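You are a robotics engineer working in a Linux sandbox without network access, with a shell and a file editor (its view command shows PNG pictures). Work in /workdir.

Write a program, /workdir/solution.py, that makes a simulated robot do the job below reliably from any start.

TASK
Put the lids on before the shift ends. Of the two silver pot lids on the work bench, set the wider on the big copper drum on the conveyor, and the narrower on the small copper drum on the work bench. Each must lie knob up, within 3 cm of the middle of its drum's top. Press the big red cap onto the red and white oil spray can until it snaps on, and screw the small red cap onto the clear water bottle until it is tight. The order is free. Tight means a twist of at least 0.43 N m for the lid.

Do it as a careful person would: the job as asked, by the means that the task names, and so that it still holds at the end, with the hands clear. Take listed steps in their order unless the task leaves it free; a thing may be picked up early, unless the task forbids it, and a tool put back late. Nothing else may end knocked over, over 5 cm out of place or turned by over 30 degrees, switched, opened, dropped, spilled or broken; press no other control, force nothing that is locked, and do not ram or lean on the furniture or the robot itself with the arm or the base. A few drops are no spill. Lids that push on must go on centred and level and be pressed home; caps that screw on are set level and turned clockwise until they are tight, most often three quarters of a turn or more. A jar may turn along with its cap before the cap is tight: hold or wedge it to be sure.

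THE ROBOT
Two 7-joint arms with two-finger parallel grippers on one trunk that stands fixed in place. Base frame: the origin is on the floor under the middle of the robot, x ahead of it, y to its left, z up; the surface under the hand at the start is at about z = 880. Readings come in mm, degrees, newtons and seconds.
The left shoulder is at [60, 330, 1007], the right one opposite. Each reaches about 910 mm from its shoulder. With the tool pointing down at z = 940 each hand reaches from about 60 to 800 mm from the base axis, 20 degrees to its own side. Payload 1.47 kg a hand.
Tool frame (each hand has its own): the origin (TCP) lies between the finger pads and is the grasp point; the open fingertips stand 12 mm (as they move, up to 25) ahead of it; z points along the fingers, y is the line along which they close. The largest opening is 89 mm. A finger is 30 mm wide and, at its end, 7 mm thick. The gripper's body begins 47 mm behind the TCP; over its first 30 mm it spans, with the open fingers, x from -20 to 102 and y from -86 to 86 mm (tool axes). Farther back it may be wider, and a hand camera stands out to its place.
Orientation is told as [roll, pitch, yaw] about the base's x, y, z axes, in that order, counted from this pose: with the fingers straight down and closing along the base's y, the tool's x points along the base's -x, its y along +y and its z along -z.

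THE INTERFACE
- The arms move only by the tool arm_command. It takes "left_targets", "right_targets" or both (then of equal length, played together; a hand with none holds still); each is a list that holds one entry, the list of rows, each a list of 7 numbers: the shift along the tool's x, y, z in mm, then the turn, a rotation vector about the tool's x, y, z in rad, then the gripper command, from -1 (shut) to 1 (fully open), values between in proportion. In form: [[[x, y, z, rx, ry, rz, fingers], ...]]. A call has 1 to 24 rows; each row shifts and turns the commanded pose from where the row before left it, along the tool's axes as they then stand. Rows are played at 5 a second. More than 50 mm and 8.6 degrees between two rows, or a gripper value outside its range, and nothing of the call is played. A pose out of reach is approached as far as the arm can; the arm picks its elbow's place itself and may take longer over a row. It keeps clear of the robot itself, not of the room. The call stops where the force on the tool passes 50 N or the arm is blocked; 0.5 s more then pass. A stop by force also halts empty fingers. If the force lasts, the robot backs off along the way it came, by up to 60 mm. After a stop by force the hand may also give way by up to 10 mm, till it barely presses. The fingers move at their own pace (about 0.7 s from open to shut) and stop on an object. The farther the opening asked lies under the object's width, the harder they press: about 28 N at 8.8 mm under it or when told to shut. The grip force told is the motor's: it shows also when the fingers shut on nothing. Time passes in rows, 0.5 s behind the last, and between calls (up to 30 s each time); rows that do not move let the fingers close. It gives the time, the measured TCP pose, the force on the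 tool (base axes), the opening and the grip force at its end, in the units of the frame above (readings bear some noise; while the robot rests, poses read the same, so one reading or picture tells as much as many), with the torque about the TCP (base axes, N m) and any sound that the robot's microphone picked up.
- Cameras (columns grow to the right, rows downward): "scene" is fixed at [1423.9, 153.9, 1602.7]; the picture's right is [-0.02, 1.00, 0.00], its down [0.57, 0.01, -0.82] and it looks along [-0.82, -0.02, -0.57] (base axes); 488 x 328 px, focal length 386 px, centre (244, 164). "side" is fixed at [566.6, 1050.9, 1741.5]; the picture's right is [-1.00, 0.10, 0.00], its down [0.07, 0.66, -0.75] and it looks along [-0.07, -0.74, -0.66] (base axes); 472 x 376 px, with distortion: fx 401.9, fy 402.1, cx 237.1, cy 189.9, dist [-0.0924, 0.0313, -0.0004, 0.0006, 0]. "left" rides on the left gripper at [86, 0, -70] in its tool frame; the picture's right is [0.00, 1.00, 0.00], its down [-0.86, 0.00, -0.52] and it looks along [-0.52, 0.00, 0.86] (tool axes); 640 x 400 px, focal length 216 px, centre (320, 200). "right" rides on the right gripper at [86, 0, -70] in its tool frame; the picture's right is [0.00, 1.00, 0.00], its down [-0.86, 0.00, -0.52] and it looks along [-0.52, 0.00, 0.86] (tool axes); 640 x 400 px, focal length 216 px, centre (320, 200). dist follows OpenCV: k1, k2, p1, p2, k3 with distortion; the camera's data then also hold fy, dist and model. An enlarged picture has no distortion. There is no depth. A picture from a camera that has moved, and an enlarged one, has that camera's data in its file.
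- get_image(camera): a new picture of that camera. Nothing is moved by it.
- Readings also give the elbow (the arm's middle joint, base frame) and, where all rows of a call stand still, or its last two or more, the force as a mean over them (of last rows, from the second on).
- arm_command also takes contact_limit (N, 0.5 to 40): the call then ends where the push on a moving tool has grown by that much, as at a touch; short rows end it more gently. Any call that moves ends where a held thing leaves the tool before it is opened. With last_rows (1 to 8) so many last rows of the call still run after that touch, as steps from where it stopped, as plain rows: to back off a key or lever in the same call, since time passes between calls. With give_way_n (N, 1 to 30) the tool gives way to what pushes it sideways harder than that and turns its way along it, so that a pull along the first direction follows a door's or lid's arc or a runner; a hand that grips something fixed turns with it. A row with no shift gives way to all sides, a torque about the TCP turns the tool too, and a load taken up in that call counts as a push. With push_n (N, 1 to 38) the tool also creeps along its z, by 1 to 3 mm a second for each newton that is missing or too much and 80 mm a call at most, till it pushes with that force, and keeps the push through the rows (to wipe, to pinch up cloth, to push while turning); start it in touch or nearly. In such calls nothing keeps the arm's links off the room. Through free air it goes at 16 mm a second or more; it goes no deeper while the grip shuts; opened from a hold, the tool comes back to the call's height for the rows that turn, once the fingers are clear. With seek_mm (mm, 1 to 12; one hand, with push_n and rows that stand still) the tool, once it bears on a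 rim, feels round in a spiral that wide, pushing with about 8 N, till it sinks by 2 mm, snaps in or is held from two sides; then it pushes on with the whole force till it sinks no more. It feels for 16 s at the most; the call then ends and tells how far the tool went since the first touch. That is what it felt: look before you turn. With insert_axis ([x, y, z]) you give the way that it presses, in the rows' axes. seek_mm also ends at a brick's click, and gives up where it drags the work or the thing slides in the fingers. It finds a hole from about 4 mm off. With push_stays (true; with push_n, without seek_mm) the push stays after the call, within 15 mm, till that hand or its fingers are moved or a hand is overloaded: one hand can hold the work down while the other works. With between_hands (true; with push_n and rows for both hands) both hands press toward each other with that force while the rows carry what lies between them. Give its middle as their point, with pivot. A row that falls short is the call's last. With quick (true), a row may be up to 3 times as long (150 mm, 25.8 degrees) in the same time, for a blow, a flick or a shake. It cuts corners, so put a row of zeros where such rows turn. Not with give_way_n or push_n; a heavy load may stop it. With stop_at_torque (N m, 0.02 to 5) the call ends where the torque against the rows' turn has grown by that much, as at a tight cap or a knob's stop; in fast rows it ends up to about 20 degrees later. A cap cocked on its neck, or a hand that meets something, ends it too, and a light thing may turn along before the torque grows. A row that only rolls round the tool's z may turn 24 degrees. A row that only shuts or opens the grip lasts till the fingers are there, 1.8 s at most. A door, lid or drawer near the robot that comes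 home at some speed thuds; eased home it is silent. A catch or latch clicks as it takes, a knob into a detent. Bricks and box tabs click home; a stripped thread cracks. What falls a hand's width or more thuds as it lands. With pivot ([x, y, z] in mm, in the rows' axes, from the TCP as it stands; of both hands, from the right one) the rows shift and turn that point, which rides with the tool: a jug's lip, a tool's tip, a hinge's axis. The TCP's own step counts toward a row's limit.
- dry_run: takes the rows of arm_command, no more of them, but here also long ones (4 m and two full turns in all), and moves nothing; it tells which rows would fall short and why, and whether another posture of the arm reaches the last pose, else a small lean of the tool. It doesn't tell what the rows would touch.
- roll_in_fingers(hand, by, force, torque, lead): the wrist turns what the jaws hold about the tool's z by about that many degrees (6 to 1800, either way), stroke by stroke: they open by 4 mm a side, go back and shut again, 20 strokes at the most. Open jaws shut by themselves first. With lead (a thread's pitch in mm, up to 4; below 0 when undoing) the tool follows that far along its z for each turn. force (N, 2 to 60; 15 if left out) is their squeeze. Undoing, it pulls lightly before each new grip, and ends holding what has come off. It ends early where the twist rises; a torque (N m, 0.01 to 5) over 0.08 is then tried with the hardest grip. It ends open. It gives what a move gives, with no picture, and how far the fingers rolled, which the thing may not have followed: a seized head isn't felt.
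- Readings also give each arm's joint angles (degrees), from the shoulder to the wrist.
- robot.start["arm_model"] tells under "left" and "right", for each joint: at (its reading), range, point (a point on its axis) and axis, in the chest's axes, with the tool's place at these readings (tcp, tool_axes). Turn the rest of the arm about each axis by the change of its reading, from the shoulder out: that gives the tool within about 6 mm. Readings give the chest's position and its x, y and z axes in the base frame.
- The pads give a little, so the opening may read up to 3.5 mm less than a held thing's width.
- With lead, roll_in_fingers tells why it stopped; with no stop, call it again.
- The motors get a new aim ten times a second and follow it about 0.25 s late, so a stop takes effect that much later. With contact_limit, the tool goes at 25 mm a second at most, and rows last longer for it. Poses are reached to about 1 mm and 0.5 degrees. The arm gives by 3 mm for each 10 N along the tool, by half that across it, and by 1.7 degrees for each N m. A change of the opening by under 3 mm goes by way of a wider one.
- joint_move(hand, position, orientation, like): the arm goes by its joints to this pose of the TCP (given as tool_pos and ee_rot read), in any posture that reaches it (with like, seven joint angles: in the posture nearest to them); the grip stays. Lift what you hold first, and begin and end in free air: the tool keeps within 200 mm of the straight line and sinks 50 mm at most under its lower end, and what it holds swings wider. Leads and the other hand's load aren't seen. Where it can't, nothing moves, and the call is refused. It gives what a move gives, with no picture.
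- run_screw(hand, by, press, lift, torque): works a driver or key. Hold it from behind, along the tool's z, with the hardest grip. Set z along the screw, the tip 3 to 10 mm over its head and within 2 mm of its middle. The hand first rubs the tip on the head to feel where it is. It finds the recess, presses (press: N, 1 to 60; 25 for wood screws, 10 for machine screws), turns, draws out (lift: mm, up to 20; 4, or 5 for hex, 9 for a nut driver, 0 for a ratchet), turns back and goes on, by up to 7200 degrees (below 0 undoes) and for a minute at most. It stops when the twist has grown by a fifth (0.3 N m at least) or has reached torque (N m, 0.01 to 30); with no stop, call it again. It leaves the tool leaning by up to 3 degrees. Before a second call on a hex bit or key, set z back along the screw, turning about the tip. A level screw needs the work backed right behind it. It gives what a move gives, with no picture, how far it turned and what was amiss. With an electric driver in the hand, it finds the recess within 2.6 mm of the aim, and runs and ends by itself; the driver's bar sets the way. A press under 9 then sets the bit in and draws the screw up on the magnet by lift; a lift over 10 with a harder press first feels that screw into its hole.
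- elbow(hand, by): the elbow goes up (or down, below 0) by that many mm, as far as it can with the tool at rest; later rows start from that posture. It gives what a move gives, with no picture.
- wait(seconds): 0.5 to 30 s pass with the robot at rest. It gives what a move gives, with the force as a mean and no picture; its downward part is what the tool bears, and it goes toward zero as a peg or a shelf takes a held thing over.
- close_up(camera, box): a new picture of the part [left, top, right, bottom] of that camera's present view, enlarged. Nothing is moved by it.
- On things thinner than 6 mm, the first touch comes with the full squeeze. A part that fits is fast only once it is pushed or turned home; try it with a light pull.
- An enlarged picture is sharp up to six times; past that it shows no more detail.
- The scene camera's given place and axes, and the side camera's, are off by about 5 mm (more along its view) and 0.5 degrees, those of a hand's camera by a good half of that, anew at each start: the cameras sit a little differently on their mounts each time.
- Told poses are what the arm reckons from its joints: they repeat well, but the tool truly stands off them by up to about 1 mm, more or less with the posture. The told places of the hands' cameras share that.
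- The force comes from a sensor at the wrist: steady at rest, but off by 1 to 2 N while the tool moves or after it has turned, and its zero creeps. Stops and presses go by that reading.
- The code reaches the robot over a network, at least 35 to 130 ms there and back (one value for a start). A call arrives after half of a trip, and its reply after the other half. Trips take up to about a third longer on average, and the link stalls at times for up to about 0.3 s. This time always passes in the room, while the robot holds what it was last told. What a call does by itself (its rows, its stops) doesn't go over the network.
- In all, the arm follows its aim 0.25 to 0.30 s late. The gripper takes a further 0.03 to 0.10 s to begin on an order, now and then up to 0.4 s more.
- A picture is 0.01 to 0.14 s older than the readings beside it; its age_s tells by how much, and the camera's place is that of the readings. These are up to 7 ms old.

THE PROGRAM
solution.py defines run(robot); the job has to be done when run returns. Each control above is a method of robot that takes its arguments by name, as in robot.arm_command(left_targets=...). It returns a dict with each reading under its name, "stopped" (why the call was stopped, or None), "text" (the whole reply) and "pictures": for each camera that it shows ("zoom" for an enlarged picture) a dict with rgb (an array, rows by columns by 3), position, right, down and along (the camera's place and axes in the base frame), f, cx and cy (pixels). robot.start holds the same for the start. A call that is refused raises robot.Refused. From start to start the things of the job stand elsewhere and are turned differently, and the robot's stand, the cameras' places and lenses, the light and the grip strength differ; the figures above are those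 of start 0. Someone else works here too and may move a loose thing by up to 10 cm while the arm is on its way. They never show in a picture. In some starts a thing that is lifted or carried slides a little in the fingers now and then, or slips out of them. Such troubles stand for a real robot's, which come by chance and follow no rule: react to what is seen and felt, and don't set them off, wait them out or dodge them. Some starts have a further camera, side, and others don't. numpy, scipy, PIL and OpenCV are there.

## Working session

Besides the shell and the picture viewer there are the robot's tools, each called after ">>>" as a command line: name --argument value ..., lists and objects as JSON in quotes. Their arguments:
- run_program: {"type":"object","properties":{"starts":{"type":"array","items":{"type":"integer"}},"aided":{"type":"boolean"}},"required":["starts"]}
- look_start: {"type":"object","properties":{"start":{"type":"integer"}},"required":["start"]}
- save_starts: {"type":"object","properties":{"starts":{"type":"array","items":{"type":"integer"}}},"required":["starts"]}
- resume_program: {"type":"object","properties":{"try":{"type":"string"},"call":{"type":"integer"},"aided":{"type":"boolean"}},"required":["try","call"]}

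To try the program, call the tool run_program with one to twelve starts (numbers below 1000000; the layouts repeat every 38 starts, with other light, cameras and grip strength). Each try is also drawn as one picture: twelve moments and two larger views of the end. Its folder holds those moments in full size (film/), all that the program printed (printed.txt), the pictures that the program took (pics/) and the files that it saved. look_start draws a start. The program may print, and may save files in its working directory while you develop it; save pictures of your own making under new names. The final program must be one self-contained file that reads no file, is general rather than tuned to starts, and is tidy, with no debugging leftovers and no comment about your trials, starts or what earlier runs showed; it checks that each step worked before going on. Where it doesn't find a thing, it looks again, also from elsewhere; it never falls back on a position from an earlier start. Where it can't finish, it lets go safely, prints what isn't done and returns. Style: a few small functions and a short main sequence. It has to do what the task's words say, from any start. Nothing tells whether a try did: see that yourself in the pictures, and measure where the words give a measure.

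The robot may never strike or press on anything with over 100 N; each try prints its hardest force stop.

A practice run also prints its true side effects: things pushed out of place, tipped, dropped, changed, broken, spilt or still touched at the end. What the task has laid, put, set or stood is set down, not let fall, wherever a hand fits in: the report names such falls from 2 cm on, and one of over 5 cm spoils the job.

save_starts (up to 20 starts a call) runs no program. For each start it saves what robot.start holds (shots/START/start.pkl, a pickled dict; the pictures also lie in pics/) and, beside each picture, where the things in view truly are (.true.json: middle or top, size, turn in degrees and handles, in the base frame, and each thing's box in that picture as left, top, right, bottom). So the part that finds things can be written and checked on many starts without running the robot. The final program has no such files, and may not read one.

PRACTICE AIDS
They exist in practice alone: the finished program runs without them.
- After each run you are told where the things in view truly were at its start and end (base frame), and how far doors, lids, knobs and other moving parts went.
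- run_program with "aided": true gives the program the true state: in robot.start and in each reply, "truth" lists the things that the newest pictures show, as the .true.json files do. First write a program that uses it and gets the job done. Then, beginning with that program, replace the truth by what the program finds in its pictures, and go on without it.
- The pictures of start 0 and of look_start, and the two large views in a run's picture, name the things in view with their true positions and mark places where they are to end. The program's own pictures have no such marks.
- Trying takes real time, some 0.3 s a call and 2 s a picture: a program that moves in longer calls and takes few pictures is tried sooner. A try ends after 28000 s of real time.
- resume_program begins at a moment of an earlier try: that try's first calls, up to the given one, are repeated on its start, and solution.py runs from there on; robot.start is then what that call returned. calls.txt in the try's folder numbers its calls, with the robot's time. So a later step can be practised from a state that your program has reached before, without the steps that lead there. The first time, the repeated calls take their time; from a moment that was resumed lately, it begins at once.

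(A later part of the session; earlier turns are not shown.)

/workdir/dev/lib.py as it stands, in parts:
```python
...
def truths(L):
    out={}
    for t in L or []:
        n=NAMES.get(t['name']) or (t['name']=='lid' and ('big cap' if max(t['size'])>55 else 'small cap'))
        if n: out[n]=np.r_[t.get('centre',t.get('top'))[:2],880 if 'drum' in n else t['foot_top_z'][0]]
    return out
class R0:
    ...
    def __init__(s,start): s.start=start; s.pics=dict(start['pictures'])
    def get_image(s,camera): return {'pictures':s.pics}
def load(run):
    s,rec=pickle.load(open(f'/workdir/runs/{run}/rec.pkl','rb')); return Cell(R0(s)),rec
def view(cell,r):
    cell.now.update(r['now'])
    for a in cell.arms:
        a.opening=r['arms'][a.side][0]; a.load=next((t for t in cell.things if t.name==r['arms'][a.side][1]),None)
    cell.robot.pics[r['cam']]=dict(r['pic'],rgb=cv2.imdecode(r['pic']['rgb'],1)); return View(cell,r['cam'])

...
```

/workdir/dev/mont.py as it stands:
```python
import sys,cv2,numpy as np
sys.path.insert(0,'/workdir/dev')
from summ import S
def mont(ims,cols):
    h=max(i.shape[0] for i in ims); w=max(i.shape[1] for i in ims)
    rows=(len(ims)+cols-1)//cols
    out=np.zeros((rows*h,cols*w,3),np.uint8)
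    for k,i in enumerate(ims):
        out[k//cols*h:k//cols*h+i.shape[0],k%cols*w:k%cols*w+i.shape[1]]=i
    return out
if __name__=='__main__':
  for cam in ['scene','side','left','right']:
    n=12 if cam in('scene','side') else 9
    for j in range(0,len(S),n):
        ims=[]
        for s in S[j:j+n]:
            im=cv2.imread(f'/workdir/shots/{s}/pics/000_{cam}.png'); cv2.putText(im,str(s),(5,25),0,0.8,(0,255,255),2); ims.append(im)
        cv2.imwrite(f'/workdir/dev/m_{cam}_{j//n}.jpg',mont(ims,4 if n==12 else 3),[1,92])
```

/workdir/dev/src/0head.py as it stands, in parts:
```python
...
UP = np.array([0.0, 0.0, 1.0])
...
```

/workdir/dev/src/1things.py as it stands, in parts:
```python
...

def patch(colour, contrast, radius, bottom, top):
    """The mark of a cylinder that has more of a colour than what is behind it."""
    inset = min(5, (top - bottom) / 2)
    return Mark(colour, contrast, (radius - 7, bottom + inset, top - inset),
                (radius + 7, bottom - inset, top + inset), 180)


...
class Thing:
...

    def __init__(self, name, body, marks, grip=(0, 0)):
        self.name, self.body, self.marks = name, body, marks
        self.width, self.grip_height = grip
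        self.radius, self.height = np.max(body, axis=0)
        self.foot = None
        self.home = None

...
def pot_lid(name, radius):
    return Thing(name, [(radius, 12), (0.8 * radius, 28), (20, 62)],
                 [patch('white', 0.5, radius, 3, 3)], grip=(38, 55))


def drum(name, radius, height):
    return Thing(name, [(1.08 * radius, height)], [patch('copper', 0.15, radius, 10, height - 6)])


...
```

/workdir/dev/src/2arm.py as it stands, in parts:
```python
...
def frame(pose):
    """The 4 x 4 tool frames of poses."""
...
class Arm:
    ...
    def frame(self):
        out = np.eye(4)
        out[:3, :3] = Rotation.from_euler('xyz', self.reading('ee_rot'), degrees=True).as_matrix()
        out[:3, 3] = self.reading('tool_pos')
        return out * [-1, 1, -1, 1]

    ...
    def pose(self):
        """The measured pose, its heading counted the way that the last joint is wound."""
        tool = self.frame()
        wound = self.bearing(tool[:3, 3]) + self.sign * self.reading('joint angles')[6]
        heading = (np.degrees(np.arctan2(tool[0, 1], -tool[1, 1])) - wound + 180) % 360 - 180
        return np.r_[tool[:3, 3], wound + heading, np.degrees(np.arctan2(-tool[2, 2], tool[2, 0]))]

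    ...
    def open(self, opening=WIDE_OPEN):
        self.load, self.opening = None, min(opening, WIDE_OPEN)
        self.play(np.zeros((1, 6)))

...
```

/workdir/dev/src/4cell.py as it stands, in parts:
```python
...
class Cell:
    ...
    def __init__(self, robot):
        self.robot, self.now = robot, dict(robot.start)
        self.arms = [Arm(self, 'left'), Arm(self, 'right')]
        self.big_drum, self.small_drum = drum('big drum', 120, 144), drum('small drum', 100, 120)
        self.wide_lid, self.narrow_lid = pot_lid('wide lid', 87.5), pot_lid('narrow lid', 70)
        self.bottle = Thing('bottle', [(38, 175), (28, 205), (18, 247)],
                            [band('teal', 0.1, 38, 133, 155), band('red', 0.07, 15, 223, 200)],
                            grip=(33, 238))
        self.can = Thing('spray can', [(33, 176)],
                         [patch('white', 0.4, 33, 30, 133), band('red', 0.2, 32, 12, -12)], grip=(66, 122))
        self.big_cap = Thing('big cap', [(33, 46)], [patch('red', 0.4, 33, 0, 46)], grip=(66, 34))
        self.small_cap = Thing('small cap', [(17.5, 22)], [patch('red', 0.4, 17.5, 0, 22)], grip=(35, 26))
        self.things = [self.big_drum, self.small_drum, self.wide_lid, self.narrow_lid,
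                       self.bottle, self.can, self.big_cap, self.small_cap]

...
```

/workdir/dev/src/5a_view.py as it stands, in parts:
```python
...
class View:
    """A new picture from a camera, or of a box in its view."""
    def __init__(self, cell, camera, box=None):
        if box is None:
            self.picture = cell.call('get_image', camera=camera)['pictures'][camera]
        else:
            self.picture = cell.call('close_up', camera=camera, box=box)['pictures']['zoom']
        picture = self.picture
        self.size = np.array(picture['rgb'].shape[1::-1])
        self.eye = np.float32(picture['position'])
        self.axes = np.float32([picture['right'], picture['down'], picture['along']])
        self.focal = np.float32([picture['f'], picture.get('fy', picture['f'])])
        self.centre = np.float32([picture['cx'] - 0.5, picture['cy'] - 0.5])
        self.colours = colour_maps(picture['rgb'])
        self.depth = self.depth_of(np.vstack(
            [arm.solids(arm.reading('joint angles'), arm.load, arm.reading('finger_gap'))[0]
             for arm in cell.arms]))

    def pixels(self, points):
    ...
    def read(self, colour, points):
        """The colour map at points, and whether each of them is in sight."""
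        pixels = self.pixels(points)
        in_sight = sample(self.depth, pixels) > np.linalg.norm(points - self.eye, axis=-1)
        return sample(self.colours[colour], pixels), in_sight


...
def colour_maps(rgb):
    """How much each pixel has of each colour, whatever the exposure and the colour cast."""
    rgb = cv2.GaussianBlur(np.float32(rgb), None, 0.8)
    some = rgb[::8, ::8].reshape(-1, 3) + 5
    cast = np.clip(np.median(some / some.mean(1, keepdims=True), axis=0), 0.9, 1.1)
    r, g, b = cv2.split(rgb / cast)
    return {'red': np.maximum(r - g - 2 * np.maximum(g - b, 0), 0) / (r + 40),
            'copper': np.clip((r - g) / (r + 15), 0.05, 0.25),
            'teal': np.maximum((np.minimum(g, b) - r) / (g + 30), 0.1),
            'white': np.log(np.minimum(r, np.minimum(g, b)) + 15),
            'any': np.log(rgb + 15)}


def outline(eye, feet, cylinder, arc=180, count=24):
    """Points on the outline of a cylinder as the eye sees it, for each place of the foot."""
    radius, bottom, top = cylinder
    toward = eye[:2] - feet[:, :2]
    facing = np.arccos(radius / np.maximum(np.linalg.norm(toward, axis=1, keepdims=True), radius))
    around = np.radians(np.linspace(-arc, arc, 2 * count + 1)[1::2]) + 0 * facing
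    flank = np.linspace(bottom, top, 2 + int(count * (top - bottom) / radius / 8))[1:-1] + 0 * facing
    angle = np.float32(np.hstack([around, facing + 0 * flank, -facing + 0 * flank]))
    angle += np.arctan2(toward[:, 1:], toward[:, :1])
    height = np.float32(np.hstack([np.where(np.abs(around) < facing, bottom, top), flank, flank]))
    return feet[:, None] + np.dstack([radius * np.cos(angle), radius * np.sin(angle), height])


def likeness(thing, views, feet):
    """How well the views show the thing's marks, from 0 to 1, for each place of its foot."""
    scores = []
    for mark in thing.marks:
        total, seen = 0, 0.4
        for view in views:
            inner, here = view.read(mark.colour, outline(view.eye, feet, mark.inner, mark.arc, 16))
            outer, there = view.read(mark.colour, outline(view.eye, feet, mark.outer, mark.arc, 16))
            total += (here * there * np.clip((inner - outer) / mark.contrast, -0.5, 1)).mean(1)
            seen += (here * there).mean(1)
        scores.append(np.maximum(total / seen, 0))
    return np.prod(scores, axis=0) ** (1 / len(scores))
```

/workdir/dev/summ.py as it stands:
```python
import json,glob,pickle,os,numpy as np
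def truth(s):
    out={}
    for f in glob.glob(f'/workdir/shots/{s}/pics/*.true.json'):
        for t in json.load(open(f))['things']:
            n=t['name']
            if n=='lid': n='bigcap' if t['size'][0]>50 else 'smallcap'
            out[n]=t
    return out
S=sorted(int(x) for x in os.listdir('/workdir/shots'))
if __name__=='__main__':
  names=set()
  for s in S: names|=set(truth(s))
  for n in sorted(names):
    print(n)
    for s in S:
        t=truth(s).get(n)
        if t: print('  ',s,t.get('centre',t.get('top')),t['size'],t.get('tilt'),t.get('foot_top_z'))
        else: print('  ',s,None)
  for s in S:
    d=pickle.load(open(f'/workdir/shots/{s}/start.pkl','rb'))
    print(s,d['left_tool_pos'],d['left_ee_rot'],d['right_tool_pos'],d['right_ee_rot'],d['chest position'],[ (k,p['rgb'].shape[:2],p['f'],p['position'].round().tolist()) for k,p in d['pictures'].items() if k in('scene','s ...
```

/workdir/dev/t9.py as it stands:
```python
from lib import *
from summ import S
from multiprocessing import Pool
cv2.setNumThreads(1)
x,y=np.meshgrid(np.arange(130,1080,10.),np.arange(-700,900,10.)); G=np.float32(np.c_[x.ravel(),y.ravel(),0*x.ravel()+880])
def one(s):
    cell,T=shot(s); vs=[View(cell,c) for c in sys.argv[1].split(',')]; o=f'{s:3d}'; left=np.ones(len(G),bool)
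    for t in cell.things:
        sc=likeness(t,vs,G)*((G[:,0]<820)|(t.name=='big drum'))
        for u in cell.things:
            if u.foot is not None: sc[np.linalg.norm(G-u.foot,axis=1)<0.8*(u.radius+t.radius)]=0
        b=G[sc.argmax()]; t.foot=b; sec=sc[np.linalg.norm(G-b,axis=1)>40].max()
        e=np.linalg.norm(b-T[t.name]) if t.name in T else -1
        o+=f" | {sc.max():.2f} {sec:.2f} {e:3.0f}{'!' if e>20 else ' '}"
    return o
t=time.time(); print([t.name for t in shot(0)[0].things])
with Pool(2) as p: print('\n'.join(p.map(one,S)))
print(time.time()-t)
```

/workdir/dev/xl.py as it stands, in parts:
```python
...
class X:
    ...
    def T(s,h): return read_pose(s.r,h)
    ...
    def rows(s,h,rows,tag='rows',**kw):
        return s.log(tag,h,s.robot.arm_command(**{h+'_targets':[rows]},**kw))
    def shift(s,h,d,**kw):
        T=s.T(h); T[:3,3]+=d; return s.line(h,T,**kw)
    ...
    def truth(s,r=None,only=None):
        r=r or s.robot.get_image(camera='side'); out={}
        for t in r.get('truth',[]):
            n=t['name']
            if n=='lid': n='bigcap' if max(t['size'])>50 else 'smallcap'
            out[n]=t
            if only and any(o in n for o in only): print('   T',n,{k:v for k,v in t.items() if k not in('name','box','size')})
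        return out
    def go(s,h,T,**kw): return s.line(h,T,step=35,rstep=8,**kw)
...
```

```bash
cd /workdir/dev; sed -i 's|2 + int(count \* (top - bottom) / radius / 8))|2 + count // 4 * (top > bottom))|' src/5a_view.py; export OMP_NUM_THREADS=1 OPENBLAS_NUM_THREADS=1; python3 t9.py scene,left,right
```

```text
['big drum', 'small drum', 'wide lid', 'narrow lid', 'bottle', 'spray can', 'big cap', 'small cap']
  0 | 0.61 0.26   8  | 0.78 0.24   0  | 0.74 0.37   3  | 0.64 0.38   4  | 0.53 0.16   3  | 0.67 0.29   7  | 0.71 0.24   0  | 0.77 0.29   0 
  1 | 0.70 0.28   6  | 0.64 0.28   5  | 0.72 0.33   3  | 0.79 0.38   5  | 0.42 0.13   8  | 0.53 0.32   9  | 0.78 0.36  -1  | 0.71 0.45  -1 
  2 | 0.60 0.30   0  | 0.73 0.25  11  | 0.85 0.39   4  | 0.77 0.41   8  | 0.44 0.12   4  | 0.62 0.41   3  | 0.81 0.29   0  | 0.87 0.25   0 
  3 | 0.69 0.33   3  | 0.64 0.30  14  | 0.78 0.30   6  | 0.63 0.40  11  | 0.44 0.19  10  | 0.45 0.43 787! | 0.75 0.31  10  | 0.74 0.37   0 
  4 | 0.60 0.35   7  | 0.68 0.26   0  | 0.68 0.33   3  | 0.70 0.43   4  | 0.52 0.17   3  | 0.45 0.35   4  | 0.74 0.37   0  | 0.55 0.36   0 
  6 | 0.66 0.30   3  | 0.77 0.24   0  | 0.79 0.30   5  | 0.88 0.34   1  | 0.41 0.12   4  | 0.59 0.35   4  | 0.86 0.26   0  | 0.82 0.28   0 
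  7 | 0.76 0.30   2  | 0.74 0.21   2  | 0.83 0.29   3  | 0.79 0.38   5  | 0.33 0.12  12  | 0.49 0.26   7  | 0.86 0.28   0  | 0.88 0.28   0 
  8 | 0.70 0.28   4  | 0.73 0.27   5  | 0.82 0.31   6  | 0.75 0.39   4  | 0.38 0.14  32! | 0.47 0.34  11  | 0.85 0.35   0  | 0.86 0.38   0 
  9 | 0.57 0.35   6  | 0.76 0.31   4  | 0.84 0.31   7  | 0.64 0.32   7  | 0.58 0.20   2  | 0.62 0.30   2  | 0.87 0.30   0  | 0.84 0.42   0 
 10 | 0.73 0.31   3  | 0.62 0.24   2  | 0.82 0.34   6  | 0.83 0.39   5  | 0.32 0.10   3  | 0.40 0.31  14  | 0.87 0.40   0  | 0.87 0.37   0 
 11 | 0.64 0.29   2  | 0.71 0.19  11  | 0.71 0.33   3  | 0.76 0.41   8  | 0.36 0.12   5  | 0.50 0.37   9  | 0.74 0.26  10  | 0.75 0.28   0 
 12 | 0.58 0.31   1  | 0.64 0.23   0  | 0.67 0.36   3  | 0.65 0.34   8  | 0.46 0.16   9  | 0.49 0.34  11  | 0.77 0.30   0  | 0.76 0.40  10 
 13 | 0.68 0.30   2  | 0.82 0.23   0  | 0.77 0.32   5  | 0.78 0.32   7  | 0.58 0.12   4  | 0.48 0.39   5  | 0.86 0.25   0  | 0.81 0.36   0 
 14 | 0.61 0.29  13  | 0.69 0.22   0  | 0.69 0.32   4  | 0.73 0.39   4  | 0.29 0.12   9  | 0.52 0.34   6  | 0.85 0.26   0  | 0.82 0.27   0 
 15 | 0.68 0.29   3  | 0.81 0.21   6  | 0.74 0.31   3  | 0.66 0.44   4  | 0.39 0.20   2  | 0.64 0.21   4  | 0.81 0.27   0  | 0.80 0.25   0 
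 16 | 0.66 0.29   4  | 0.75 0.29   0  | 0.83 0.34   3  | 0.80 0.43   2  | 0.26 0.13   4  | 0.46 0.34   5  | 0.88 0.38   0  | 0.86 0.42   0 
 17 | 0.69 0.31   4  | 0.75 0.21  10  | 0.71 0.32  10  | 0.69 0.30   8  | 0.34 0.16  17  | 0.65 0.53   5  | 0.75 0.35  10  | 0.63 0.48  10 
 18 | 0.67 0.32   6  | 0.75 0.20   8  | 0.85 0.37   1  | 0.74 0.40   5  | 0.29 0.12  14  | 0.53 0.31   3  | 0.82 0.27  10  | 0.82 0.25   0 
 19 | 0.80 0.29   5  | 0.70 0.25   0  | 0.72 0.27   5  | 0.61 0.35   2  | 0.52 0.40 342! | 0.45 0.29   7  | 0.75 0.31   0  | 0.88 0.33  10 
 20 | 0.70 0.33   2  | 0.74 0.21  10  | 0.87 0.30   3  | 0.72 0.37  10  | 0.55 0.16   9  | 0.46 0.30   6  | 0.83 0.25   0  | 0.84 0.38   0 
 21 | 0.63 0.28   3  | 0.63 0.21   4  | 0.67 0.34   6  | 0.52 0.32   5  | 0.26 0.10  16  | 0.30 0.28 372! | 0.77 0.22   0  | 0.24 0.21 350!
 22 | 0.60 0.31   6  | 0.73 0.25   6  | 0.67 0.31   4  | 0.54 0.39   4  | 0.37 0.15   6  | 0.59 0.44   1  | 0.85 0.31   0  | 0.78 0.40   0 
 23 | 0.61 0.26  13  | 0.63 0.25  10  | 0.65 0.34   6  | 0.63 0.38   6  | 0.52 0.18  10  | 0.45 0.22   5  | 0.68 0.25   0  | 0.63 0.39   0 
 24 | 0.78 0.29   3  | 0.79 0.28   7  | 0.76 0.38   3  | 0.79 0.39   3  | 0.64 0.41   8  | 0.60 0.32   7  | 0.84 0.31   0  | 0.88 0.37   0 
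 25 | 0.62 0.32   7  | 0.69 0.22   5  | 0.68 0.33   7  | 0.73 0.44   7  | 0.39 0.19  11  | 0.66 0.26   9  | 0.65 0.28   0  | 0.52 0.36  10 
 26 | 0.71 0.27  11  | 0.67 0.25   0  | 0.59 0.28   7  | 0.76 0.36   3  | 0.49 0.13   7  | 0.50 0.32   9  | 0.77 0.26  10  | 0.70 0.40   0 
 28 | 0.72 0.31   4  | 0.73 0.30   0  | 0.81 0.34   4  | 0.77 0.43   3  | 0.37 0.10   8  | 0.56 0.34   5  | 0.87 0.36   0  | 0.83 0.39   0 
 29 | 0.62 0.31   5  | 0.68 0.29   4  | 0.82 0.30   2  | 0.77 0.42   7  | 0.47 0.12   4  | 0.49 0.28   1  | 0.87 0.38   0  | 0.84 0.35   0 
 30 | 0.69 0.31   6  | 0.68 0.30   0  | 0.73 0.31   3  | 0.75 0.40   3  | 0.37 0.17   7  | 0.46 0.35   6  | 0.86 0.34   0  | 0.84 0.44   0 
 31 | 0.72 0.34   8  | 0.63 0.23   6  | 0.78 0.32  11  | 0.70 0.40  10  | 0.30 0.23  12  | 0.36 0.34  12  | 0.82 0.49  10  | 0.82 0.49  10 
 32 | 0.57 0.42  11  | 0.68 0.24   3  | 0.42 0.31   3  | 0.60 0.41   3  | 0.49 0.14   8  | 0.62 0.37   2  | 0.61 0.36   0  | 0.74 0.40   0 
 33 | 0.74 0.32   3  | 0.69 0.28   0  | 0.69 0.32   1  | 0.59 0.40   7  | 0.55 0.09   2  | 0.68 0.33   4  | 0.70 0.46   0  | 0.82 0.48   0 
 34 | 0.62 0.34   7  | 0.58 0.33   0  | 0.65 0.46   7  | 0.52 0.43  13  | 0.37 0.13   8  | 0.67 0.36   4  | 0.76 0.33   0  | 0.73 0.30   0 
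 35 | 0.68 0.24   4  | 0.61 0.21   5  | 0.46 0.31   7  | 0.61 0.37   9  | 0.50 0.14   6  | 0.44 0.29  10  | 0.62 0.29   0  | 0.76 0.41  10 
 36 | 0.59 0.27   7  | 0.76 0.21   0  | 0.69 0.31   6  | 0.61 0.34   7  | 0.43 0.39 544! | 0.55 0.28   8  | 0.83 0.27   0  | 0.83 0.36  10 
 37 | 0.69 0.28   4  | 0.67 0.25   4  | 0.68 0.31   4  | 0.58 0.46   4  | 0.30 0.16  19  | 0.29 0.22 748! | 0.79 0.31   0  | 0.78 0.28  10 
 38 | 0.72 0.34   6  | 0.76 0.25   0  | 0.73 0.28   3  | 0.77 0.33   7  | 0.36 0.21   7  | 0.61 0.27   3  | 0.82 0.30   0  | 0.84 0.41  10 
26.003316164016724
```

```bash
cd /workdir/dev; python3 - <<'E'
p='src/5a_view.py'; s=open(p).read()
a=s.index("def outline("); b=s.index("def likeness(")
s=s[:a]+'''def outline(eye, feet, profile, arc, count):
    """Points on the outline of a round body as the eye sees it, for each place of its foot.

    The profile lists (radius, height); the points reach arc degrees round from the near side.
    """
    radii, heights = np.float32(profile).T
    toward = np.float32(eye - feet)[:, None]
    distance = np.linalg.norm(toward[..., :2], axis=2)
    around = np.radians(np.linspace(-arc, arc, 2 * count + 1, dtype=np.float32)[1::2])
    spread = (radii - (distance * np.cos(around))[..., None]) / (toward[..., 2:] - heights)
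    widest = spread.argmax(2)
    angle = around + np.arctan2(toward[..., 1], toward[..., 0])
    radius = radii[widest]
    return feet[:, None] + np.dstack([radius * np.cos(angle), radius * np.sin(angle), heights[widest]])


'''+s[b:]+'''def sharpness(edges, view, feet, width):
    """How clearly a view shows the edges, from 0 to 1, for each place of the foot."""
    scores = []
    for edge in edges:
        (inner, here), (outer, there) = [
            view.read(edge.colour, outline(view.eye, feet, np.add(edge.profile, [step, 0]),
                                           edge.arc, 72))
            for step in (-width, width)]
        contrast = np.linalg.norm(np.atleast_3d(inner - outer), axis=2)
        scores.append((here * there * contrast / (contrast + 0.15)).mean(1))
    return np.mean(scores, axis=0)


def lattice(centre, reach, step):
    """Points round a centre, step apart, as far as reach along each axis."""
    axes = [np.arange(-(r // step), r // step + 1) * step for r in reach]
    return np.float32(np.stack(np.meshgrid(*axes), -1).reshape(-1, 3) + centre)


def fit(edges, view, foot, reach):
    """The place within reach of foot where the edges match a view best, and how well."""
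    pixel = np.linalg.norm(foot + edges[0].profile[-1][1] * UP - view.eye) / view.focal[0]
    reach, step = np.array(reach, float), max(reach) / 9
    while step > 0.04:
        feet = lattice(foot, reach, step)
        scores = sharpness(edges, view, feet, max(0.7 * step, 1.3 * pixel))
        foot, reach, step = feet[scores.argmax()], 1.7 * step * (reach > 0), step / 3
    return np.float64(foot), scores.max()


'''
s=s.replace("'any': np.log(rgb + 15)}","'any': rgb / 255}")
s=s.replace('''             for arm in cell.arms]))
''','''             for arm in cell.arms])) + 1e4 * (box is not None)
''')
open(p,'w').write(s)
p='src/1things.py'; s=open(p).read()
s=s.replace("\n\n\ndef patch","\nEdge = namedtuple('Edge', 'profile colour arc', defaults=('any', 180))\n\n\ndef patch")
s=s.replace("marks, grip=(0, 0)):","marks, edges, grip=(0, 0)):").replace("self.name, self.body, self.marks = name, body, marks","self.name, self.body, self.marks, self.edges = name, body, marks, edges")
s=s.replace("3, 3)], grip=(38, 55))","3, 3)],\n                 [Edge([(radius, 2)]), Edge([(19, 57)])], grip=(38, 55))")
s=s.replace("10, height - 6)])","10, height - 6)],\n                 [Edge([(radius, height - 3)])])")
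open(p,'w').write(s)
p='src/4cell.py'; s=open(p).read()
s=s.replace("grip=(33, 238)","[Edge([(17, 220)], 'red', 90), Edge([(15.5, 225)], 'red', 90)], grip=(33, 238)")
s=s.replace("grip=(66, 122)","[Edge([(33, 0), (33, 130)]), Edge([(16.5, 148)]), Edge([(8, 161)])], grip=(66, 122)")
s=s.replace("grip=(66, 34)","[Edge([(33, 0), (33, 43), (32, 45)])], grip=(66, 34)")
s=s.replace("grip=(35, 26)","[Edge([(17.5, 0), (17.5, 20), (16.7, 21.4)])], grip=(35, 26)")
open(p,'w').write(s)
p='lib.py'; s=open(p).read()
s=s.replace("    def get_image(s,camera): return {'pictures':s.pics}\n","    def get_image(s,camera): return {'pictures':s.pics}\n    def close_up(s,camera,box): return {'pictures':{'zoom':s.pics[camera]}}\n").replace("return View(cell,r['cam'])","return View(cell,r['cam'],[0] if r['zoom'] else None)")
open(p,'w').write(s)
E
cat > t12.py <<'E'
from lib import *
ims=[]
def draw(v,edges,f,txt,size=330):
    px=np.vstack([v.pixels(outline(v.eye,f[None],e.profile,e.arc,48))[0] for e in edges]); c=(px.min(0)+px.max(0))/2; k=size/(1.2*np.ptp(px,axis=0).max())
    M=np.float32([[k,0,size/2-k*c[0]],[0,k,size/2-k*c[1]]]); im=cv2.warpAffine(v.picture['rgb'][...,::-1].copy(),M,(size,size),flags=cv2.INTER_CUBIC)
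    for p in (px-c)*k+size/2: cv2.circle(im,tuple(int(a) for a in np.round(p*16)),12,(0,255,0),-1,cv2.LINE_AA,4)
    cv2.putText(im,txt,(2,12),0,0.4,(0,255,255),1); return im
if __name__=='__main__':
 for run in sys.argv[1].split(','):
    cell,rec=load(run); by={t.name:t for t in cell.things}
    for i,r in enumerate(rec):
        if not r['zoom'] or not eval(sys.argv[2],dict(r,i=i)): continue
        kind,name=r['tag'].split(' ',1); T=truths(r['truth']); v=view(cell,r); t=by[name]
        cap={'bottle':'small cap','spray can':'big cap'}.get(name)
        if cap and cap not in r['feet']: t=by[cap]; T.setdefault(cap,T[name]+UP*(225 if name=='bottle' else 130))
        if t.name not in T: continue
        t0=time.time(); f,sc=fit(t.edges,v,T[t.name]+[3,-2,0],[12,12,12] if kind=='held' else [22,22,0]); R=cell.arms[r['cam']=='right'].frame()[:3,:3]
        f3,sc3=fit(t.edges,v,f,[6,6,10])
        print(run,i,r['cam'],kind,t.name,(f-T[t.name])@R,round(sc,2),'3D',(f3-T[t.name])@R,round(sc3,2),round(time.time()-t0,2))
        ims.append(draw(v,t.edges,f3,f'{run[4:]} {i} {sc:.2f}'))
 cv2.imwrite('v.jpg',mont(ims[:24],6),[1,93])
E
python3 t12.py 012_start7,012_start0 "i not in(73,109,59,83,119)"
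```

```text
012_start7 19 right measure big cap [ 0.09  2.9  -0.02] 0.28 3D [-5.    2.74  7.83] 0.7 0.08
012_start7 20 right held big cap [-6.28  2.31  5.78] 0.52 3D [-6.36  2.28  5.82] 0.53 0.2
012_start7 26 right measure spray can [-3.28  2.39 -0.01] 0.48 3D [-5.29  2.64 10.4 ] 0.55 0.22
012_start7 27 right held big cap [-5.92  2.1   4.93] 0.5 3D [-5.92  2.1   4.93] 0.51 0.21
012_start7 29 right measure big cap [-1.59  3.74  0.01] 0.27 3D [-4.92  1.99  7.61] 0.73 0.08
012_start7 39 right measure small cap [-2.61  1.6   0.  ] 0.32 3D [-4.48  0.58  7.41] 0.62 0.08
012_start7 40 right held small cap [-7.12  0.99  6.88] 0.57 3D [-7.04  0.99  6.8 ] 0.59 0.2
012_start7 46 right measure bottle [-3.11  0.91  0.01] 0.69 3D [-3.07  0.91 -0.69] 0.69 0.12
012_start7 47 right held small cap [-5.98  1.18  4.16] 0.59 3D [-6.02  1.18  4.16] 0.6 0.21
012_start7 49 right measure small cap [-3.24  0.29 -0.01] 0.48 3D [-4.35  1.27  6.08] 0.65 0.08
012_start7 65 right measure small cap [-0.68  1.86 -6.25] 0.51 3D [-5.2   3.09  4.33] 0.63 0.08
012_start7 71 left measure small cap [ 1.73  2.38 -0.01] 0.43 3D [0.81 1.61 5.84] 0.66 0.08
012_start7 89 right measure wide lid [0.53 0.86 1.3 ] 0.58 3D [1.07 0.85 0.88] 0.58 0.14
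012_start7 99 right measure wide lid [0.8  2.05 2.  ] 0.73 3D [0.48 2.09 2.31] 0.73 0.14
012_start7 129 left measure narrow lid [1.16 1.32 0.01] 0.69 3D [ 1.48  1.27 -1.97] 0.71 0.14
012_start7 139 left measure narrow lid [ 1.71  0.62 -0.01] 0.71 3D [ 1.71  0.62 -0.3 ] 0.71 0.14
012_start0 19 left measure spray can [ 1.26 -0.06 -0.  ] 0.47 3D [0.89 0.18 2.55] 0.52 0.22
012_start0 25 left measure big cap [ 1.48  0.43 -0.01] 0.45 3D [1.19 0.41 2.13] 0.68 0.08
012_start0 26 left held big cap [-0.2   0.12 -1.68] 0.39 3D [-0.24  0.13 -1.64] 0.39 0.2
012_start0 32 left measure spray can [1.09 0.07 0.  ] 0.47 3D [1.03 0.3  3.79] 0.52 0.21
012_start0 33 left held big cap [ 0.91  0.33 -1.23] 0.44 3D [ 0.99  0.32 -1.28] 0.44 0.2
012_start0 35 left measure big cap [1.8  0.62 0.01] 0.49 3D [1.57 0.62 1.74] 0.71 0.08
012_start0 61 right measure bottle [0.1  2.4  0.89] 0.56 3D [-2.17  2.3   3.7 ] 0.58 0.12
```

View /workdir/dev/v.jpg

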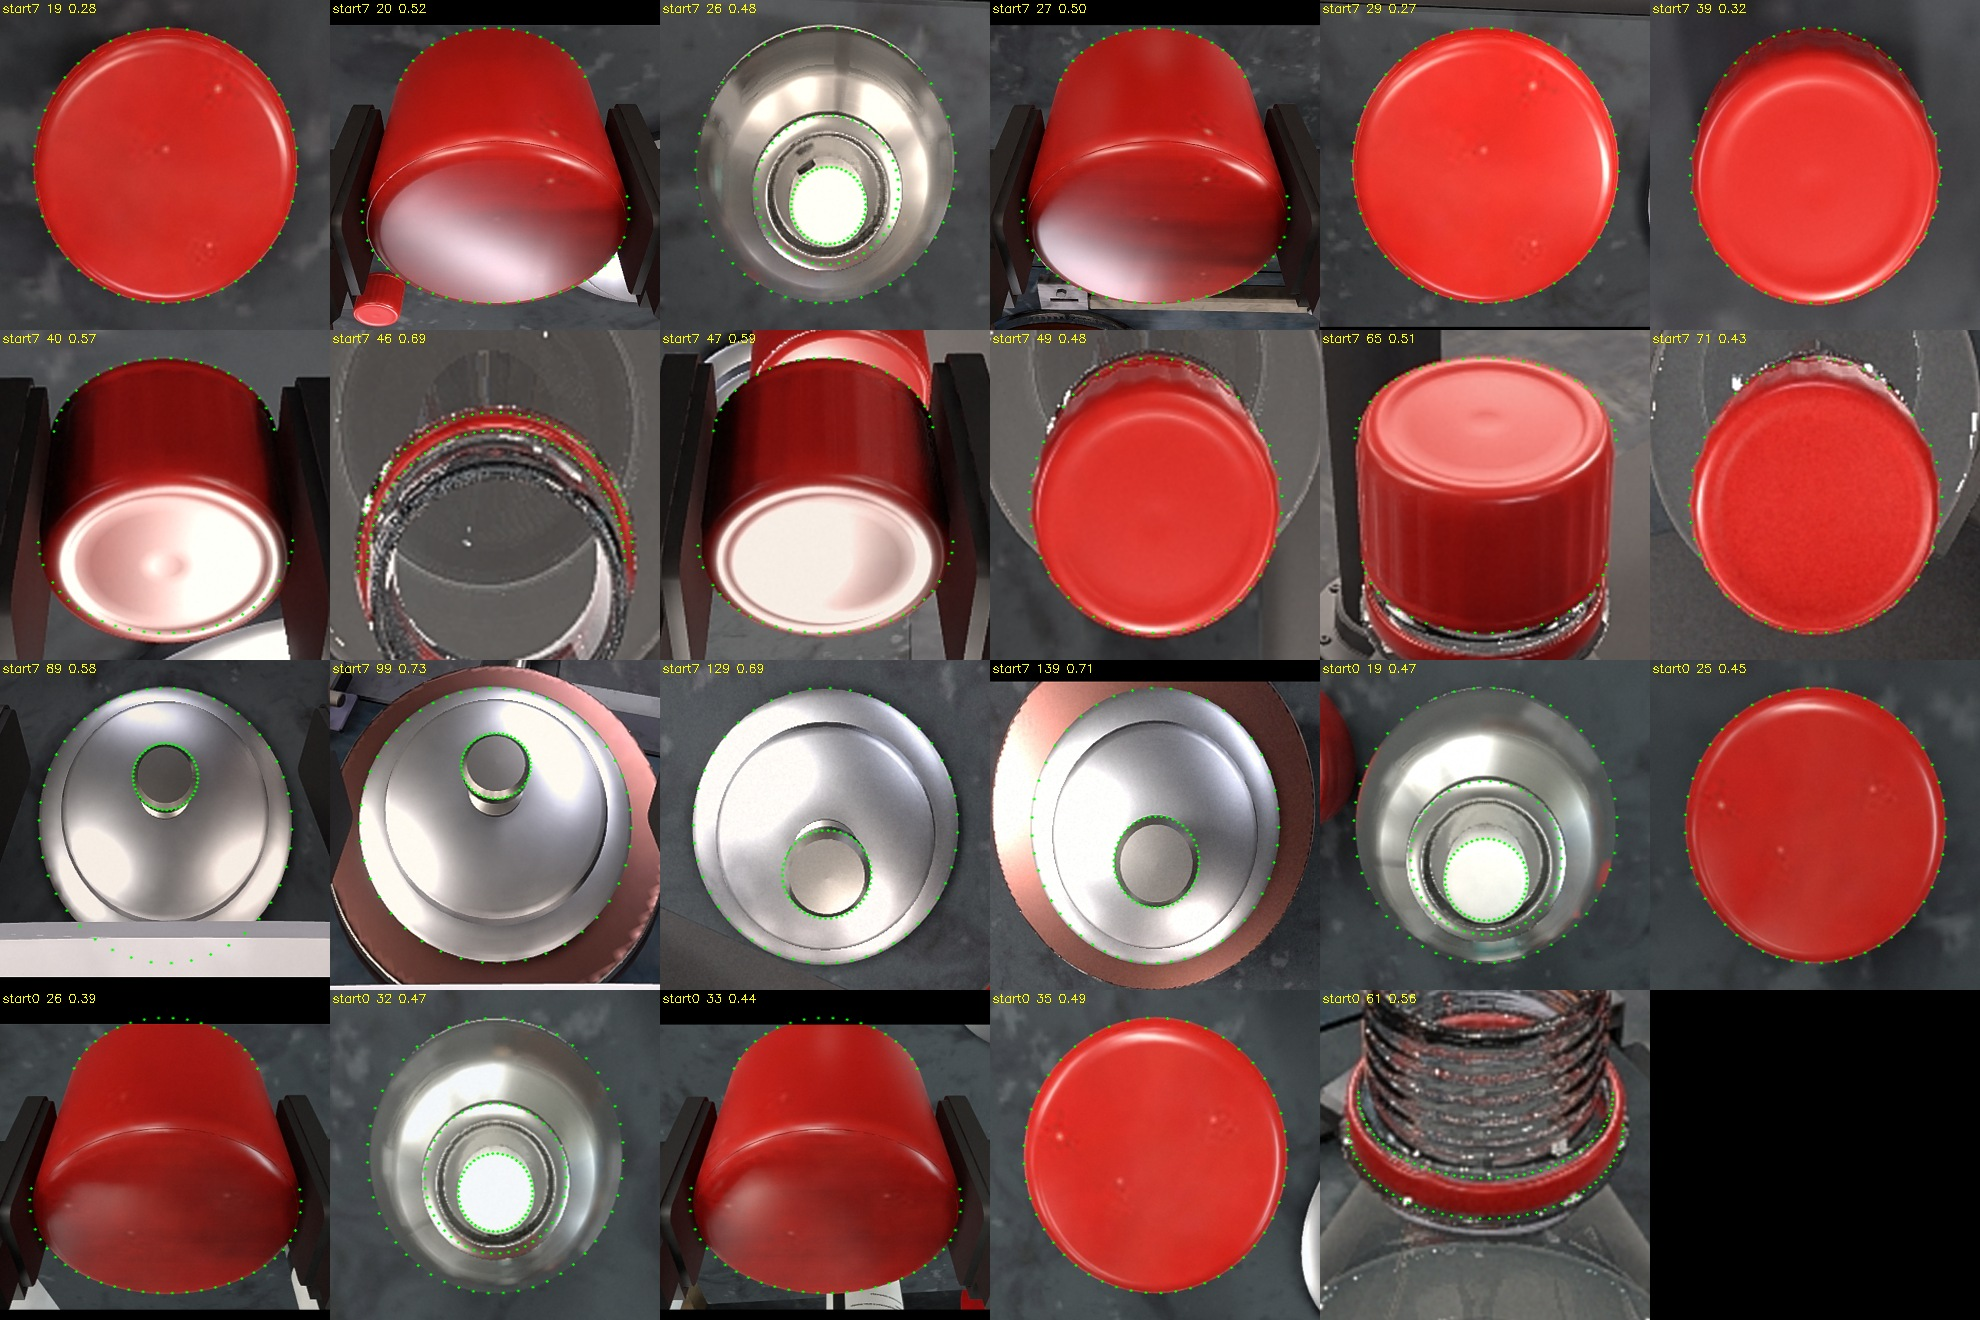

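```bash
cd /workdir; sed -n 50,66p runs/012_start7/printed.txt | cut -c1-200; grep -n "" runs/012_start7/calls.txt | sed -n 95,112p | cut -c1-150
```

```text
  [99.9] arm r [ 451.4 -249.9 1177.1  -93.2   90. ] F[-0.1  0.2 -0.4] Mz-0.01 gap 34.0 q[ 28 -12 -13  94  -3  97 107]   
  [101.5] arm r [ 303.9 -199.3 1197.5 -103.    90.1] F[-0.2  0.   0. ] Mz0.0 gap 34.0 q[ 29 -32  -1 108   0 104 132]   
  [103.0] arm r [ 214.6 -138.2 1194.6  -93.6   90.1] F[ 0.3  0.  -0.2] Mz0.0 gap 34.0 q[ 33 -38   9 111   6 107 136]   
   in hand [-0.3 -0.1 21. ] 0
  [105.9] arm r [ 210.4 -198.4 1177.9  -93.6   90.2] F[-0.4  0.4 -0.4] Mz-0.01 gap 34.0 q[ 33 -47   3 119   3 108 130]   
  [107.9] arm r [ 211.1 -198.5 1148.2  -94.1   89.8] F[ 0.3 -0.2  0.2] Mz-0.01 gap 34.0 q[ 33 -50   4 125   3 104 130] {'contact_limit': 4}  
  [111.1] arm r [ 211.  -198.4 1128.2  -93.7   90.1] F[-0.2  0.6  0.1] Mz0.01 gap 34.0 q[ 33 -52   4 130   3 102 130] {'contact_limit': 3} stopped in row 13 (right hand): the force on the tool changed
   seat [0. 0.] -0.7999999999999545
  [112.3] arm r [ 211.2 -198.6 1128.2  -93.6   90. ] F[-0. -0. -0.] Mz0.01 gap 88.4 q[ 33 -52   4 130   3 102 130]   
  [113.7] arm r [ 211.2 -198.4 1188.7  -94.2   90.2] F[-0.1  0.  -0.5] Mz0.0 gap 88.4 q[ 32 -46   4 116   3 109 130]   
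  [115.2] arm r [ 214.2 -138.2 1189.   -93.7   89.8] F[-0.1 -0.2 -0.1] Mz0.01 gap 88.4 q[ 32 -39  10 112   6 106 135]   
  plan right [] (85, [])
  [118.6] arm r [ 313.9 -306.7 1242.3  -95.5   90.4] F[0.8 0.1 0.2] Mz0.0 gap 88.4 q[ 29 -32 -13  98  -7 114 111]   
  [120.3] arm r [ 378.7 -430.  1280.9  -95.3   90.1] F[0.  0.2 0.2] Mz0.0 gap 88.4 q[ 29 -16 -33  76 -10 118  88]   
  [121.2] elb r [ 378.8 -429.9 1280.3  -95.3   90. ] F[ 0.   0.  -0.1] Mz0.0 gap 88.4 q[ 29 -16 -32  76 -10 118  88] {'by': 200}  
== screw the small cap tight
  plan left ['bottle'] (-32, ['spray can'])
95:95 104.5 s wait
96:96 104.6 s get_image
97:97 104.7 s close_up
98:98 104.8 s close_up
99:99 105.9 s arm_command
100:100 107.9 s arm_command
101:101 111.1 s arm_command
102:102 112.3 s arm_command
103:103 113.7 s arm_command
104:104 115.2 s arm_command
105:105 116.2 s wait
106:106 116.3 s get_image
107:107 116.5 s close_up
108:108 118.6 s arm_command
109:109 120.3 s arm_command
110:110 121.2 s elbow
111:111 121.3 s get_image
112:112 121.4 s get_image
```

```bash
cd /workdir; cat > solution.py <<'E'
import sys; sys.path.insert(0,'/workdir/dev')
from xl import *
def run(robot):
    x=X(robot); h='right'; T0=x.T(h); R=T0[:3,:3]
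    def tr():
        t=x.truth(robot.close_up(camera=h,box=[220,130,420,350])); b=t['rinse water bottle']; c=t['smallcap']
        print('      bottle',b['centre'],b['tilt'],'cap',c['centre'],c['tilt']); return np.array(b['centre'][:2])
    for d in ([0.8,0],[-0.8,0],[0,0.8],[0,-0.8],[1.5,0],[-1.5,0],[0,1.5],[0,-1.5],[2.5,0],[0,-2.5],[-2.5,2.5]):
        b=tr()+[0,-0.4]; print('OFFSET',d)
        x.go(h,pose([*(b+d),1150],R)); x.go(h,pose([*(b+d),1148],R))
        x.shift(h,[0,0,-26],step=2,contact_limit=3)
        if x.T(h)[2,3]>1133:
            tr(); x.rows(h,[[0,0,0,0,0,0,-1]]*2,push_n=4,seek_mm=5); tr()
        x.shift(h,[0,0,1152-x.T(h)[2,3]],step=5)
    tr()
E
```

```text
(no output)
```

>>> resume_program --try "012_start7" --call 99 --aided true

```text
start 7: the program ran to its end; ended at 292 s after 80 calls; force stops 0; side effects: water bottle/cap is still touched; picture: runs/013_start7/film.png
truly, at the start (base frame, mm): metal lid middle [500.0, -17.0, 911.0], turned 128.0 degrees; second copper drum top top [921.0, -142.0, 1024.0], turned 125.0 degrees; small pot lid middle [247.0, 124.0, 911.0], turned 150.0 degrees; drum small top top [498.0, 250.0, 1000.0], turned -38.0 degrees; penetrating oil can middle [213.0, -39.0, 961.0], turned -56.0 degrees; rinse water bottle middle [211.0, -198.0, 1001.0], turned 142.0 degrees; lid middle [330.0, -120.0, 903.0], turned -90.0 degrees; small copper drum middle [498.0, 250.0, 940.0], turned 2.0 degrees; lid middle [550.0, -230.0, 891.0], turned -90.0 degrees
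truly, at the end (base frame, mm): metal lid middle [500.0, -17.0, 911.0], turned 128.0 degrees; second copper drum top top [921.0, -142.0, 1024.0], turned 125.0 degrees; small pot lid middle [247.0, 124.0, 911.0], turned 150.0 degrees; drum small top top [498.0, 250.0, 1000.0], turned -38.0 degrees; penetrating oil can middle [213.0, -41.0, 961.0], turned -56.0 degrees; rinse water bottle middle [199.0, -189.0, 1001.0], turned 140.0 degrees; lid middle [200.0, -183.0, 1142.0], turned -93.0 degrees; lid middle [213.0, -41.0, 1033.0], turned -77.0 degrees; small copper drum middle [498.0, 250.0, 940.0], turned 2.0 degrees; sanding block middle [520.0, 470.0, 895.0], turned -10.0 degrees; bolt middle [438.0, 550.0, 889.0], turned -90.0 degrees
.0, 1135.0] 0
[247.7] line r pos[206.3, -190.0, 1150.2] rot[0.1, -0.1, 86.4] F[0.1, 0.1, -0.1] M[0.0, 0.02, 0.01] gap 34.0 gf 27.1 q[19, -51, 11, 125, 9, 106, 122]  
      bottle [199.0, -189.0, 1001.0] 0 cap [206.0, -190.0, 1141.0] 0
OFFSET [0, -2.5]
[248.6] line r pos[198.6, -191.5, 1149.8] rot[0.1, -0.1, 86.4] F[-0.1, 0.0, -0.3] M[0.02, -0.02, 0.0] gap 34.0 gf 27.0 q[19, -52, 11, 125, 9, 106, 122]  
[249.5] line r pos[198.7, -191.3, 1148.9] rot[0.1, -0.1, 86.4] F[0.1, -0.1, -0.3] M[0.04, 0.01, 0.0] gap 34.0 gf 25.9 q[19, -52, 11, 125, 9, 106, 122]  
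[251.1] line r pos[198.5, -191.6, 1143.5] rot[0.0, -0.3, 86.5] F[0.2, 0.0, 0.4] M[0.01, 0.0, 0.0] gap 34.0 gf 26.5 q[19, -53, 11, 127, 10, 105, 122] stopped in row 5 (right hand): the force on the tool changed by as much as  
      bottle [199.0, -189.0, 1001.0] 0 cap [199.0, -191.0, 1134.0] 0
[268.5] rows r pos[203.0, -189.9, 1144.0] rot[0.0, -0.4, 86.5] F[-0.12, -0.26, 4.05] M[0.06, 0.07, 0.02] gap 34.0 gf 26.5 q[17, -52, 12, 126, 10, 105, 121]  ['the right tool went since the first touch: [4.0, 2.1, 0.8]']
      bottle [202.0, -186.0, 1002.0] 2 cap [203.0, -190.0, 1135.0] 0
[269.6] line r pos[204.0, -189.5, 1150.1] rot[0.0, -0.3, 86.4] F[0.0, 0.0, 0.0] M[-0.01, 0.0, -0.01] gap 34.0 gf 27.0 q[17, -52, 12, 125, 10, 106, 121]  
      bottle [199.0, -189.0, 1001.0] 0 cap [204.0, -189.0, 1141.0] 0
OFFSET [-2.5, 2.5]
[270.6] line r pos[196.5, -186.8, 1150.0] rot[0.0, -0.2, 86.5] F[0.0, -0.2, -0.3] M[0.02, 0.0, 0.01] gap 34.0 gf 26.9 q[17, -52, 12, 125, 10, 106, 121]  
[271.4] line r pos[196.4, -186.7, 1148.2] rot[0.0, -0.3, 86.5] F[0.4, 0.1, -0.1] M[-0.01, 0.05, 0.0] gap 34.0 gf 27.0 q[17, -53, 12, 126, 11, 106, 121]  
[273.1] line r pos[196.9, -186.8, 1143.4] rot[0.0, -0.3, 86.5] F[0.0, 0.1, 0.1] M[0.0, 0.01, 0.0] gap 34.0 gf 26.9 q[17, -53, 13, 126, 11, 106, 121] stopped in row 5 (right hand): the force on the tool changed by as much as  
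      bottle [199.0, -189.0, 1001.0] 0 cap [197.0, -187.0, 1134.0] 0
[290.4] rows r pos[199.3, -182.1, 1143.2] rot[0.0, -0.2, 86.0] F[-0.03, 0.03, 4.05] M[0.0, 0.0, -0.02] gap 34.0 gf 27.1 q[15, -53, 14, 126, 12, 105, 121]  ['the right tool went since the first touch: [2.4, 4.7, 0.0]']
      bottle [199.0, -189.0, 1002.0] 0 cap [199.0, -182.0, 1134.0] 0
[291.5] line r pos[199.9, -182.7, 1150.9] rot[-0.1, -0.2, 85.9] F[0.1, -0.1, 0.0] M[0.02, 0.02, -0.01] gap 34.0 gf 27.2 q[15, -52, 14, 124, 11, 106, 121]  
      bottle [199.0, -189.0, 1001.0] 0 cap [200.0, -183.0, 1142.0] 0
```

```bash
cd /workdir; grep -E "OFFSET|stopped|rows|bottle" runs/013_start7/printed.txt | sed -E 's/rot\[.*q\[[^]]*\]//; s/stopped in.*//' | cut -c1-140
```

```text
      bottle [211.0, -198.0, 1001.0] 0 cap [211.0, -198.0, 1169.0] 0
OFFSET [0.8, 0]
[109.1] line r pos[212.3, -198.4, 1143.5]  
      bottle [211.0, -198.0, 1001.0] 0 cap [212.0, -198.0, 1134.0] 0
[121.0] rows r pos[210.3, -194.9, 1128.3]  
      bottle [210.0, -195.0, 1002.0] 0 cap [210.0, -195.0, 1119.0] 0
      bottle [210.0, -196.0, 1001.0] 0 cap [211.0, -195.0, 1142.0] 0
OFFSET [-0.8, 0]
[127.4] line r pos[209.6, -196.5, 1128.1]  
      bottle [208.0, -195.0, 1001.0] 0 cap [210.0, -196.0, 1143.0] 0
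OFFSET [0, 0.8]
[133.8] line r pos[208.2, -194.6, 1128.0]  
      bottle [205.0, -191.0, 1001.0] 0 cap [209.0, -195.0, 1143.0] 0
OFFSET [0, -0.8]
[140.1] line r pos[204.6, -192.1, 1128.0]  
      bottle [202.0, -190.0, 1001.0] 0 cap [205.0, -192.0, 1142.0] 0
OFFSET [1.5, 0]
[145.1] line r pos[203.7, -189.8, 1143.5]  
      bottle [202.0, -190.0, 1001.0] 0 cap [204.0, -190.0, 1134.0] 0
[162.4] rows r pos[201.6, -194.0, 1143.8]   ['the right tool went since the first touch: [-2.2, -4.3, 0.4]']
      bottle [201.0, -192.0, 1002.0] 1 cap [202.0, -194.0, 1134.0] 0
      bottle [202.0, -190.0, 1001.0] 0 cap [202.0, -195.0, 1141.0] 0
OFFSET [-1.5, 0]
[166.9] line r pos[200.6, -190.0, 1143.7]  
      bottle [202.0, -190.0, 1001.0] 0 cap [201.0, -190.0, 1134.0] 0
[180.9] rows r pos[204.8, -188.1, 1128.1]  
      bottle [204.0, -188.0, 1002.0] 0 cap [205.0, -188.0, 1119.0] 0
      bottle [199.0, -189.0, 1001.0] 0 cap [205.0, -188.0, 1142.0] 0
OFFSET [0, 1.5]
[186.0] line r pos[199.5, -187.3, 1143.4]  
      bottle [199.0, -189.0, 1001.0] 0 cap [200.0, -187.0, 1134.0] 0
[203.4] rows r pos[203.9, -185.0, 1144.0]   ['the right tool went since the first touch: [4.6, 2.7, 0.6]']
      bottle [201.0, -191.0, 1002.0] 1 cap [204.0, -185.0, 1135.0] 0
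      bottle [199.0, -189.0, 1001.0] 0 cap [204.0, -185.0, 1141.0] 0
OFFSET [0, -1.5]
[207.8] line r pos[199.5, -190.8, 1143.4]  
      bottle [199.0, -189.0, 1001.0] 0 cap [200.0, -191.0, 1134.0] 0
[225.1] rows r pos[197.5, -195.0, 1144.1]   ['the right tool went since the first touch: [-1.9, -4.3, 0.6]']
      bottle [198.0, -192.0, 1002.0] 1 cap [198.0, -195.0, 1135.0] 0
      bottle [199.0, -189.0, 1001.0] 0 cap [198.0, -195.0, 1140.0] 0
OFFSET [2.5, 0]
[229.2] line r pos[201.8, -189.9, 1148.0]  
      bottle [199.0, -189.0, 1001.0] 0 cap [202.0, -190.0, 1138.0] 0
[246.6] rows r pos[205.3, -188.9, 1144.0]   ['the right tool went since the first touch: [3.6, 0.8, -3.8]']
      bottle [201.0, -189.0, 1002.0] 1 cap [205.0, -189.0, 1135.0] 0
      bottle [199.0, -189.0, 1001.0] 0 cap [206.0, -190.0, 1141.0] 0
OFFSET [0, -2.5]
[251.1] line r pos[198.5, -191.6, 1143.5]  
      bottle [199.0, -189.0, 1001.0] 0 cap [199.0, -191.0, 1134.0] 0
[268.5] rows r pos[203.0, -189.9, 1144.0]   ['the right tool went since the first touch: [4.0, 2.1, 0.8]']
      bottle [202.0, -186.0, 1002.0] 2 cap [203.0, -190.0, 1135.0] 0
      bottle [199.0, -189.0, 1001.0] 0 cap [204.0, -189.0, 1141.0] 0
OFFSET [-2.5, 2.5]
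[273.1] line r pos[196.9, -186.8, 1143.4]  
      bottle [199.0, -189.0, 1001.0] 0 cap [197.0, -187.0, 1134.0] 0
[290.4] rows r pos[199.3, -182.1, 1143.2]   ['the right tool went since the first touch: [2.4, 4.7, 0.0]']
      bottle [199.0, -189.0, 1002.0] 0 cap [199.0, -182.0, 1134.0] 0
      bottle [199.0, -189.0, 1001.0] 0 cap [200.0, -183.0, 1142.0] 0
```

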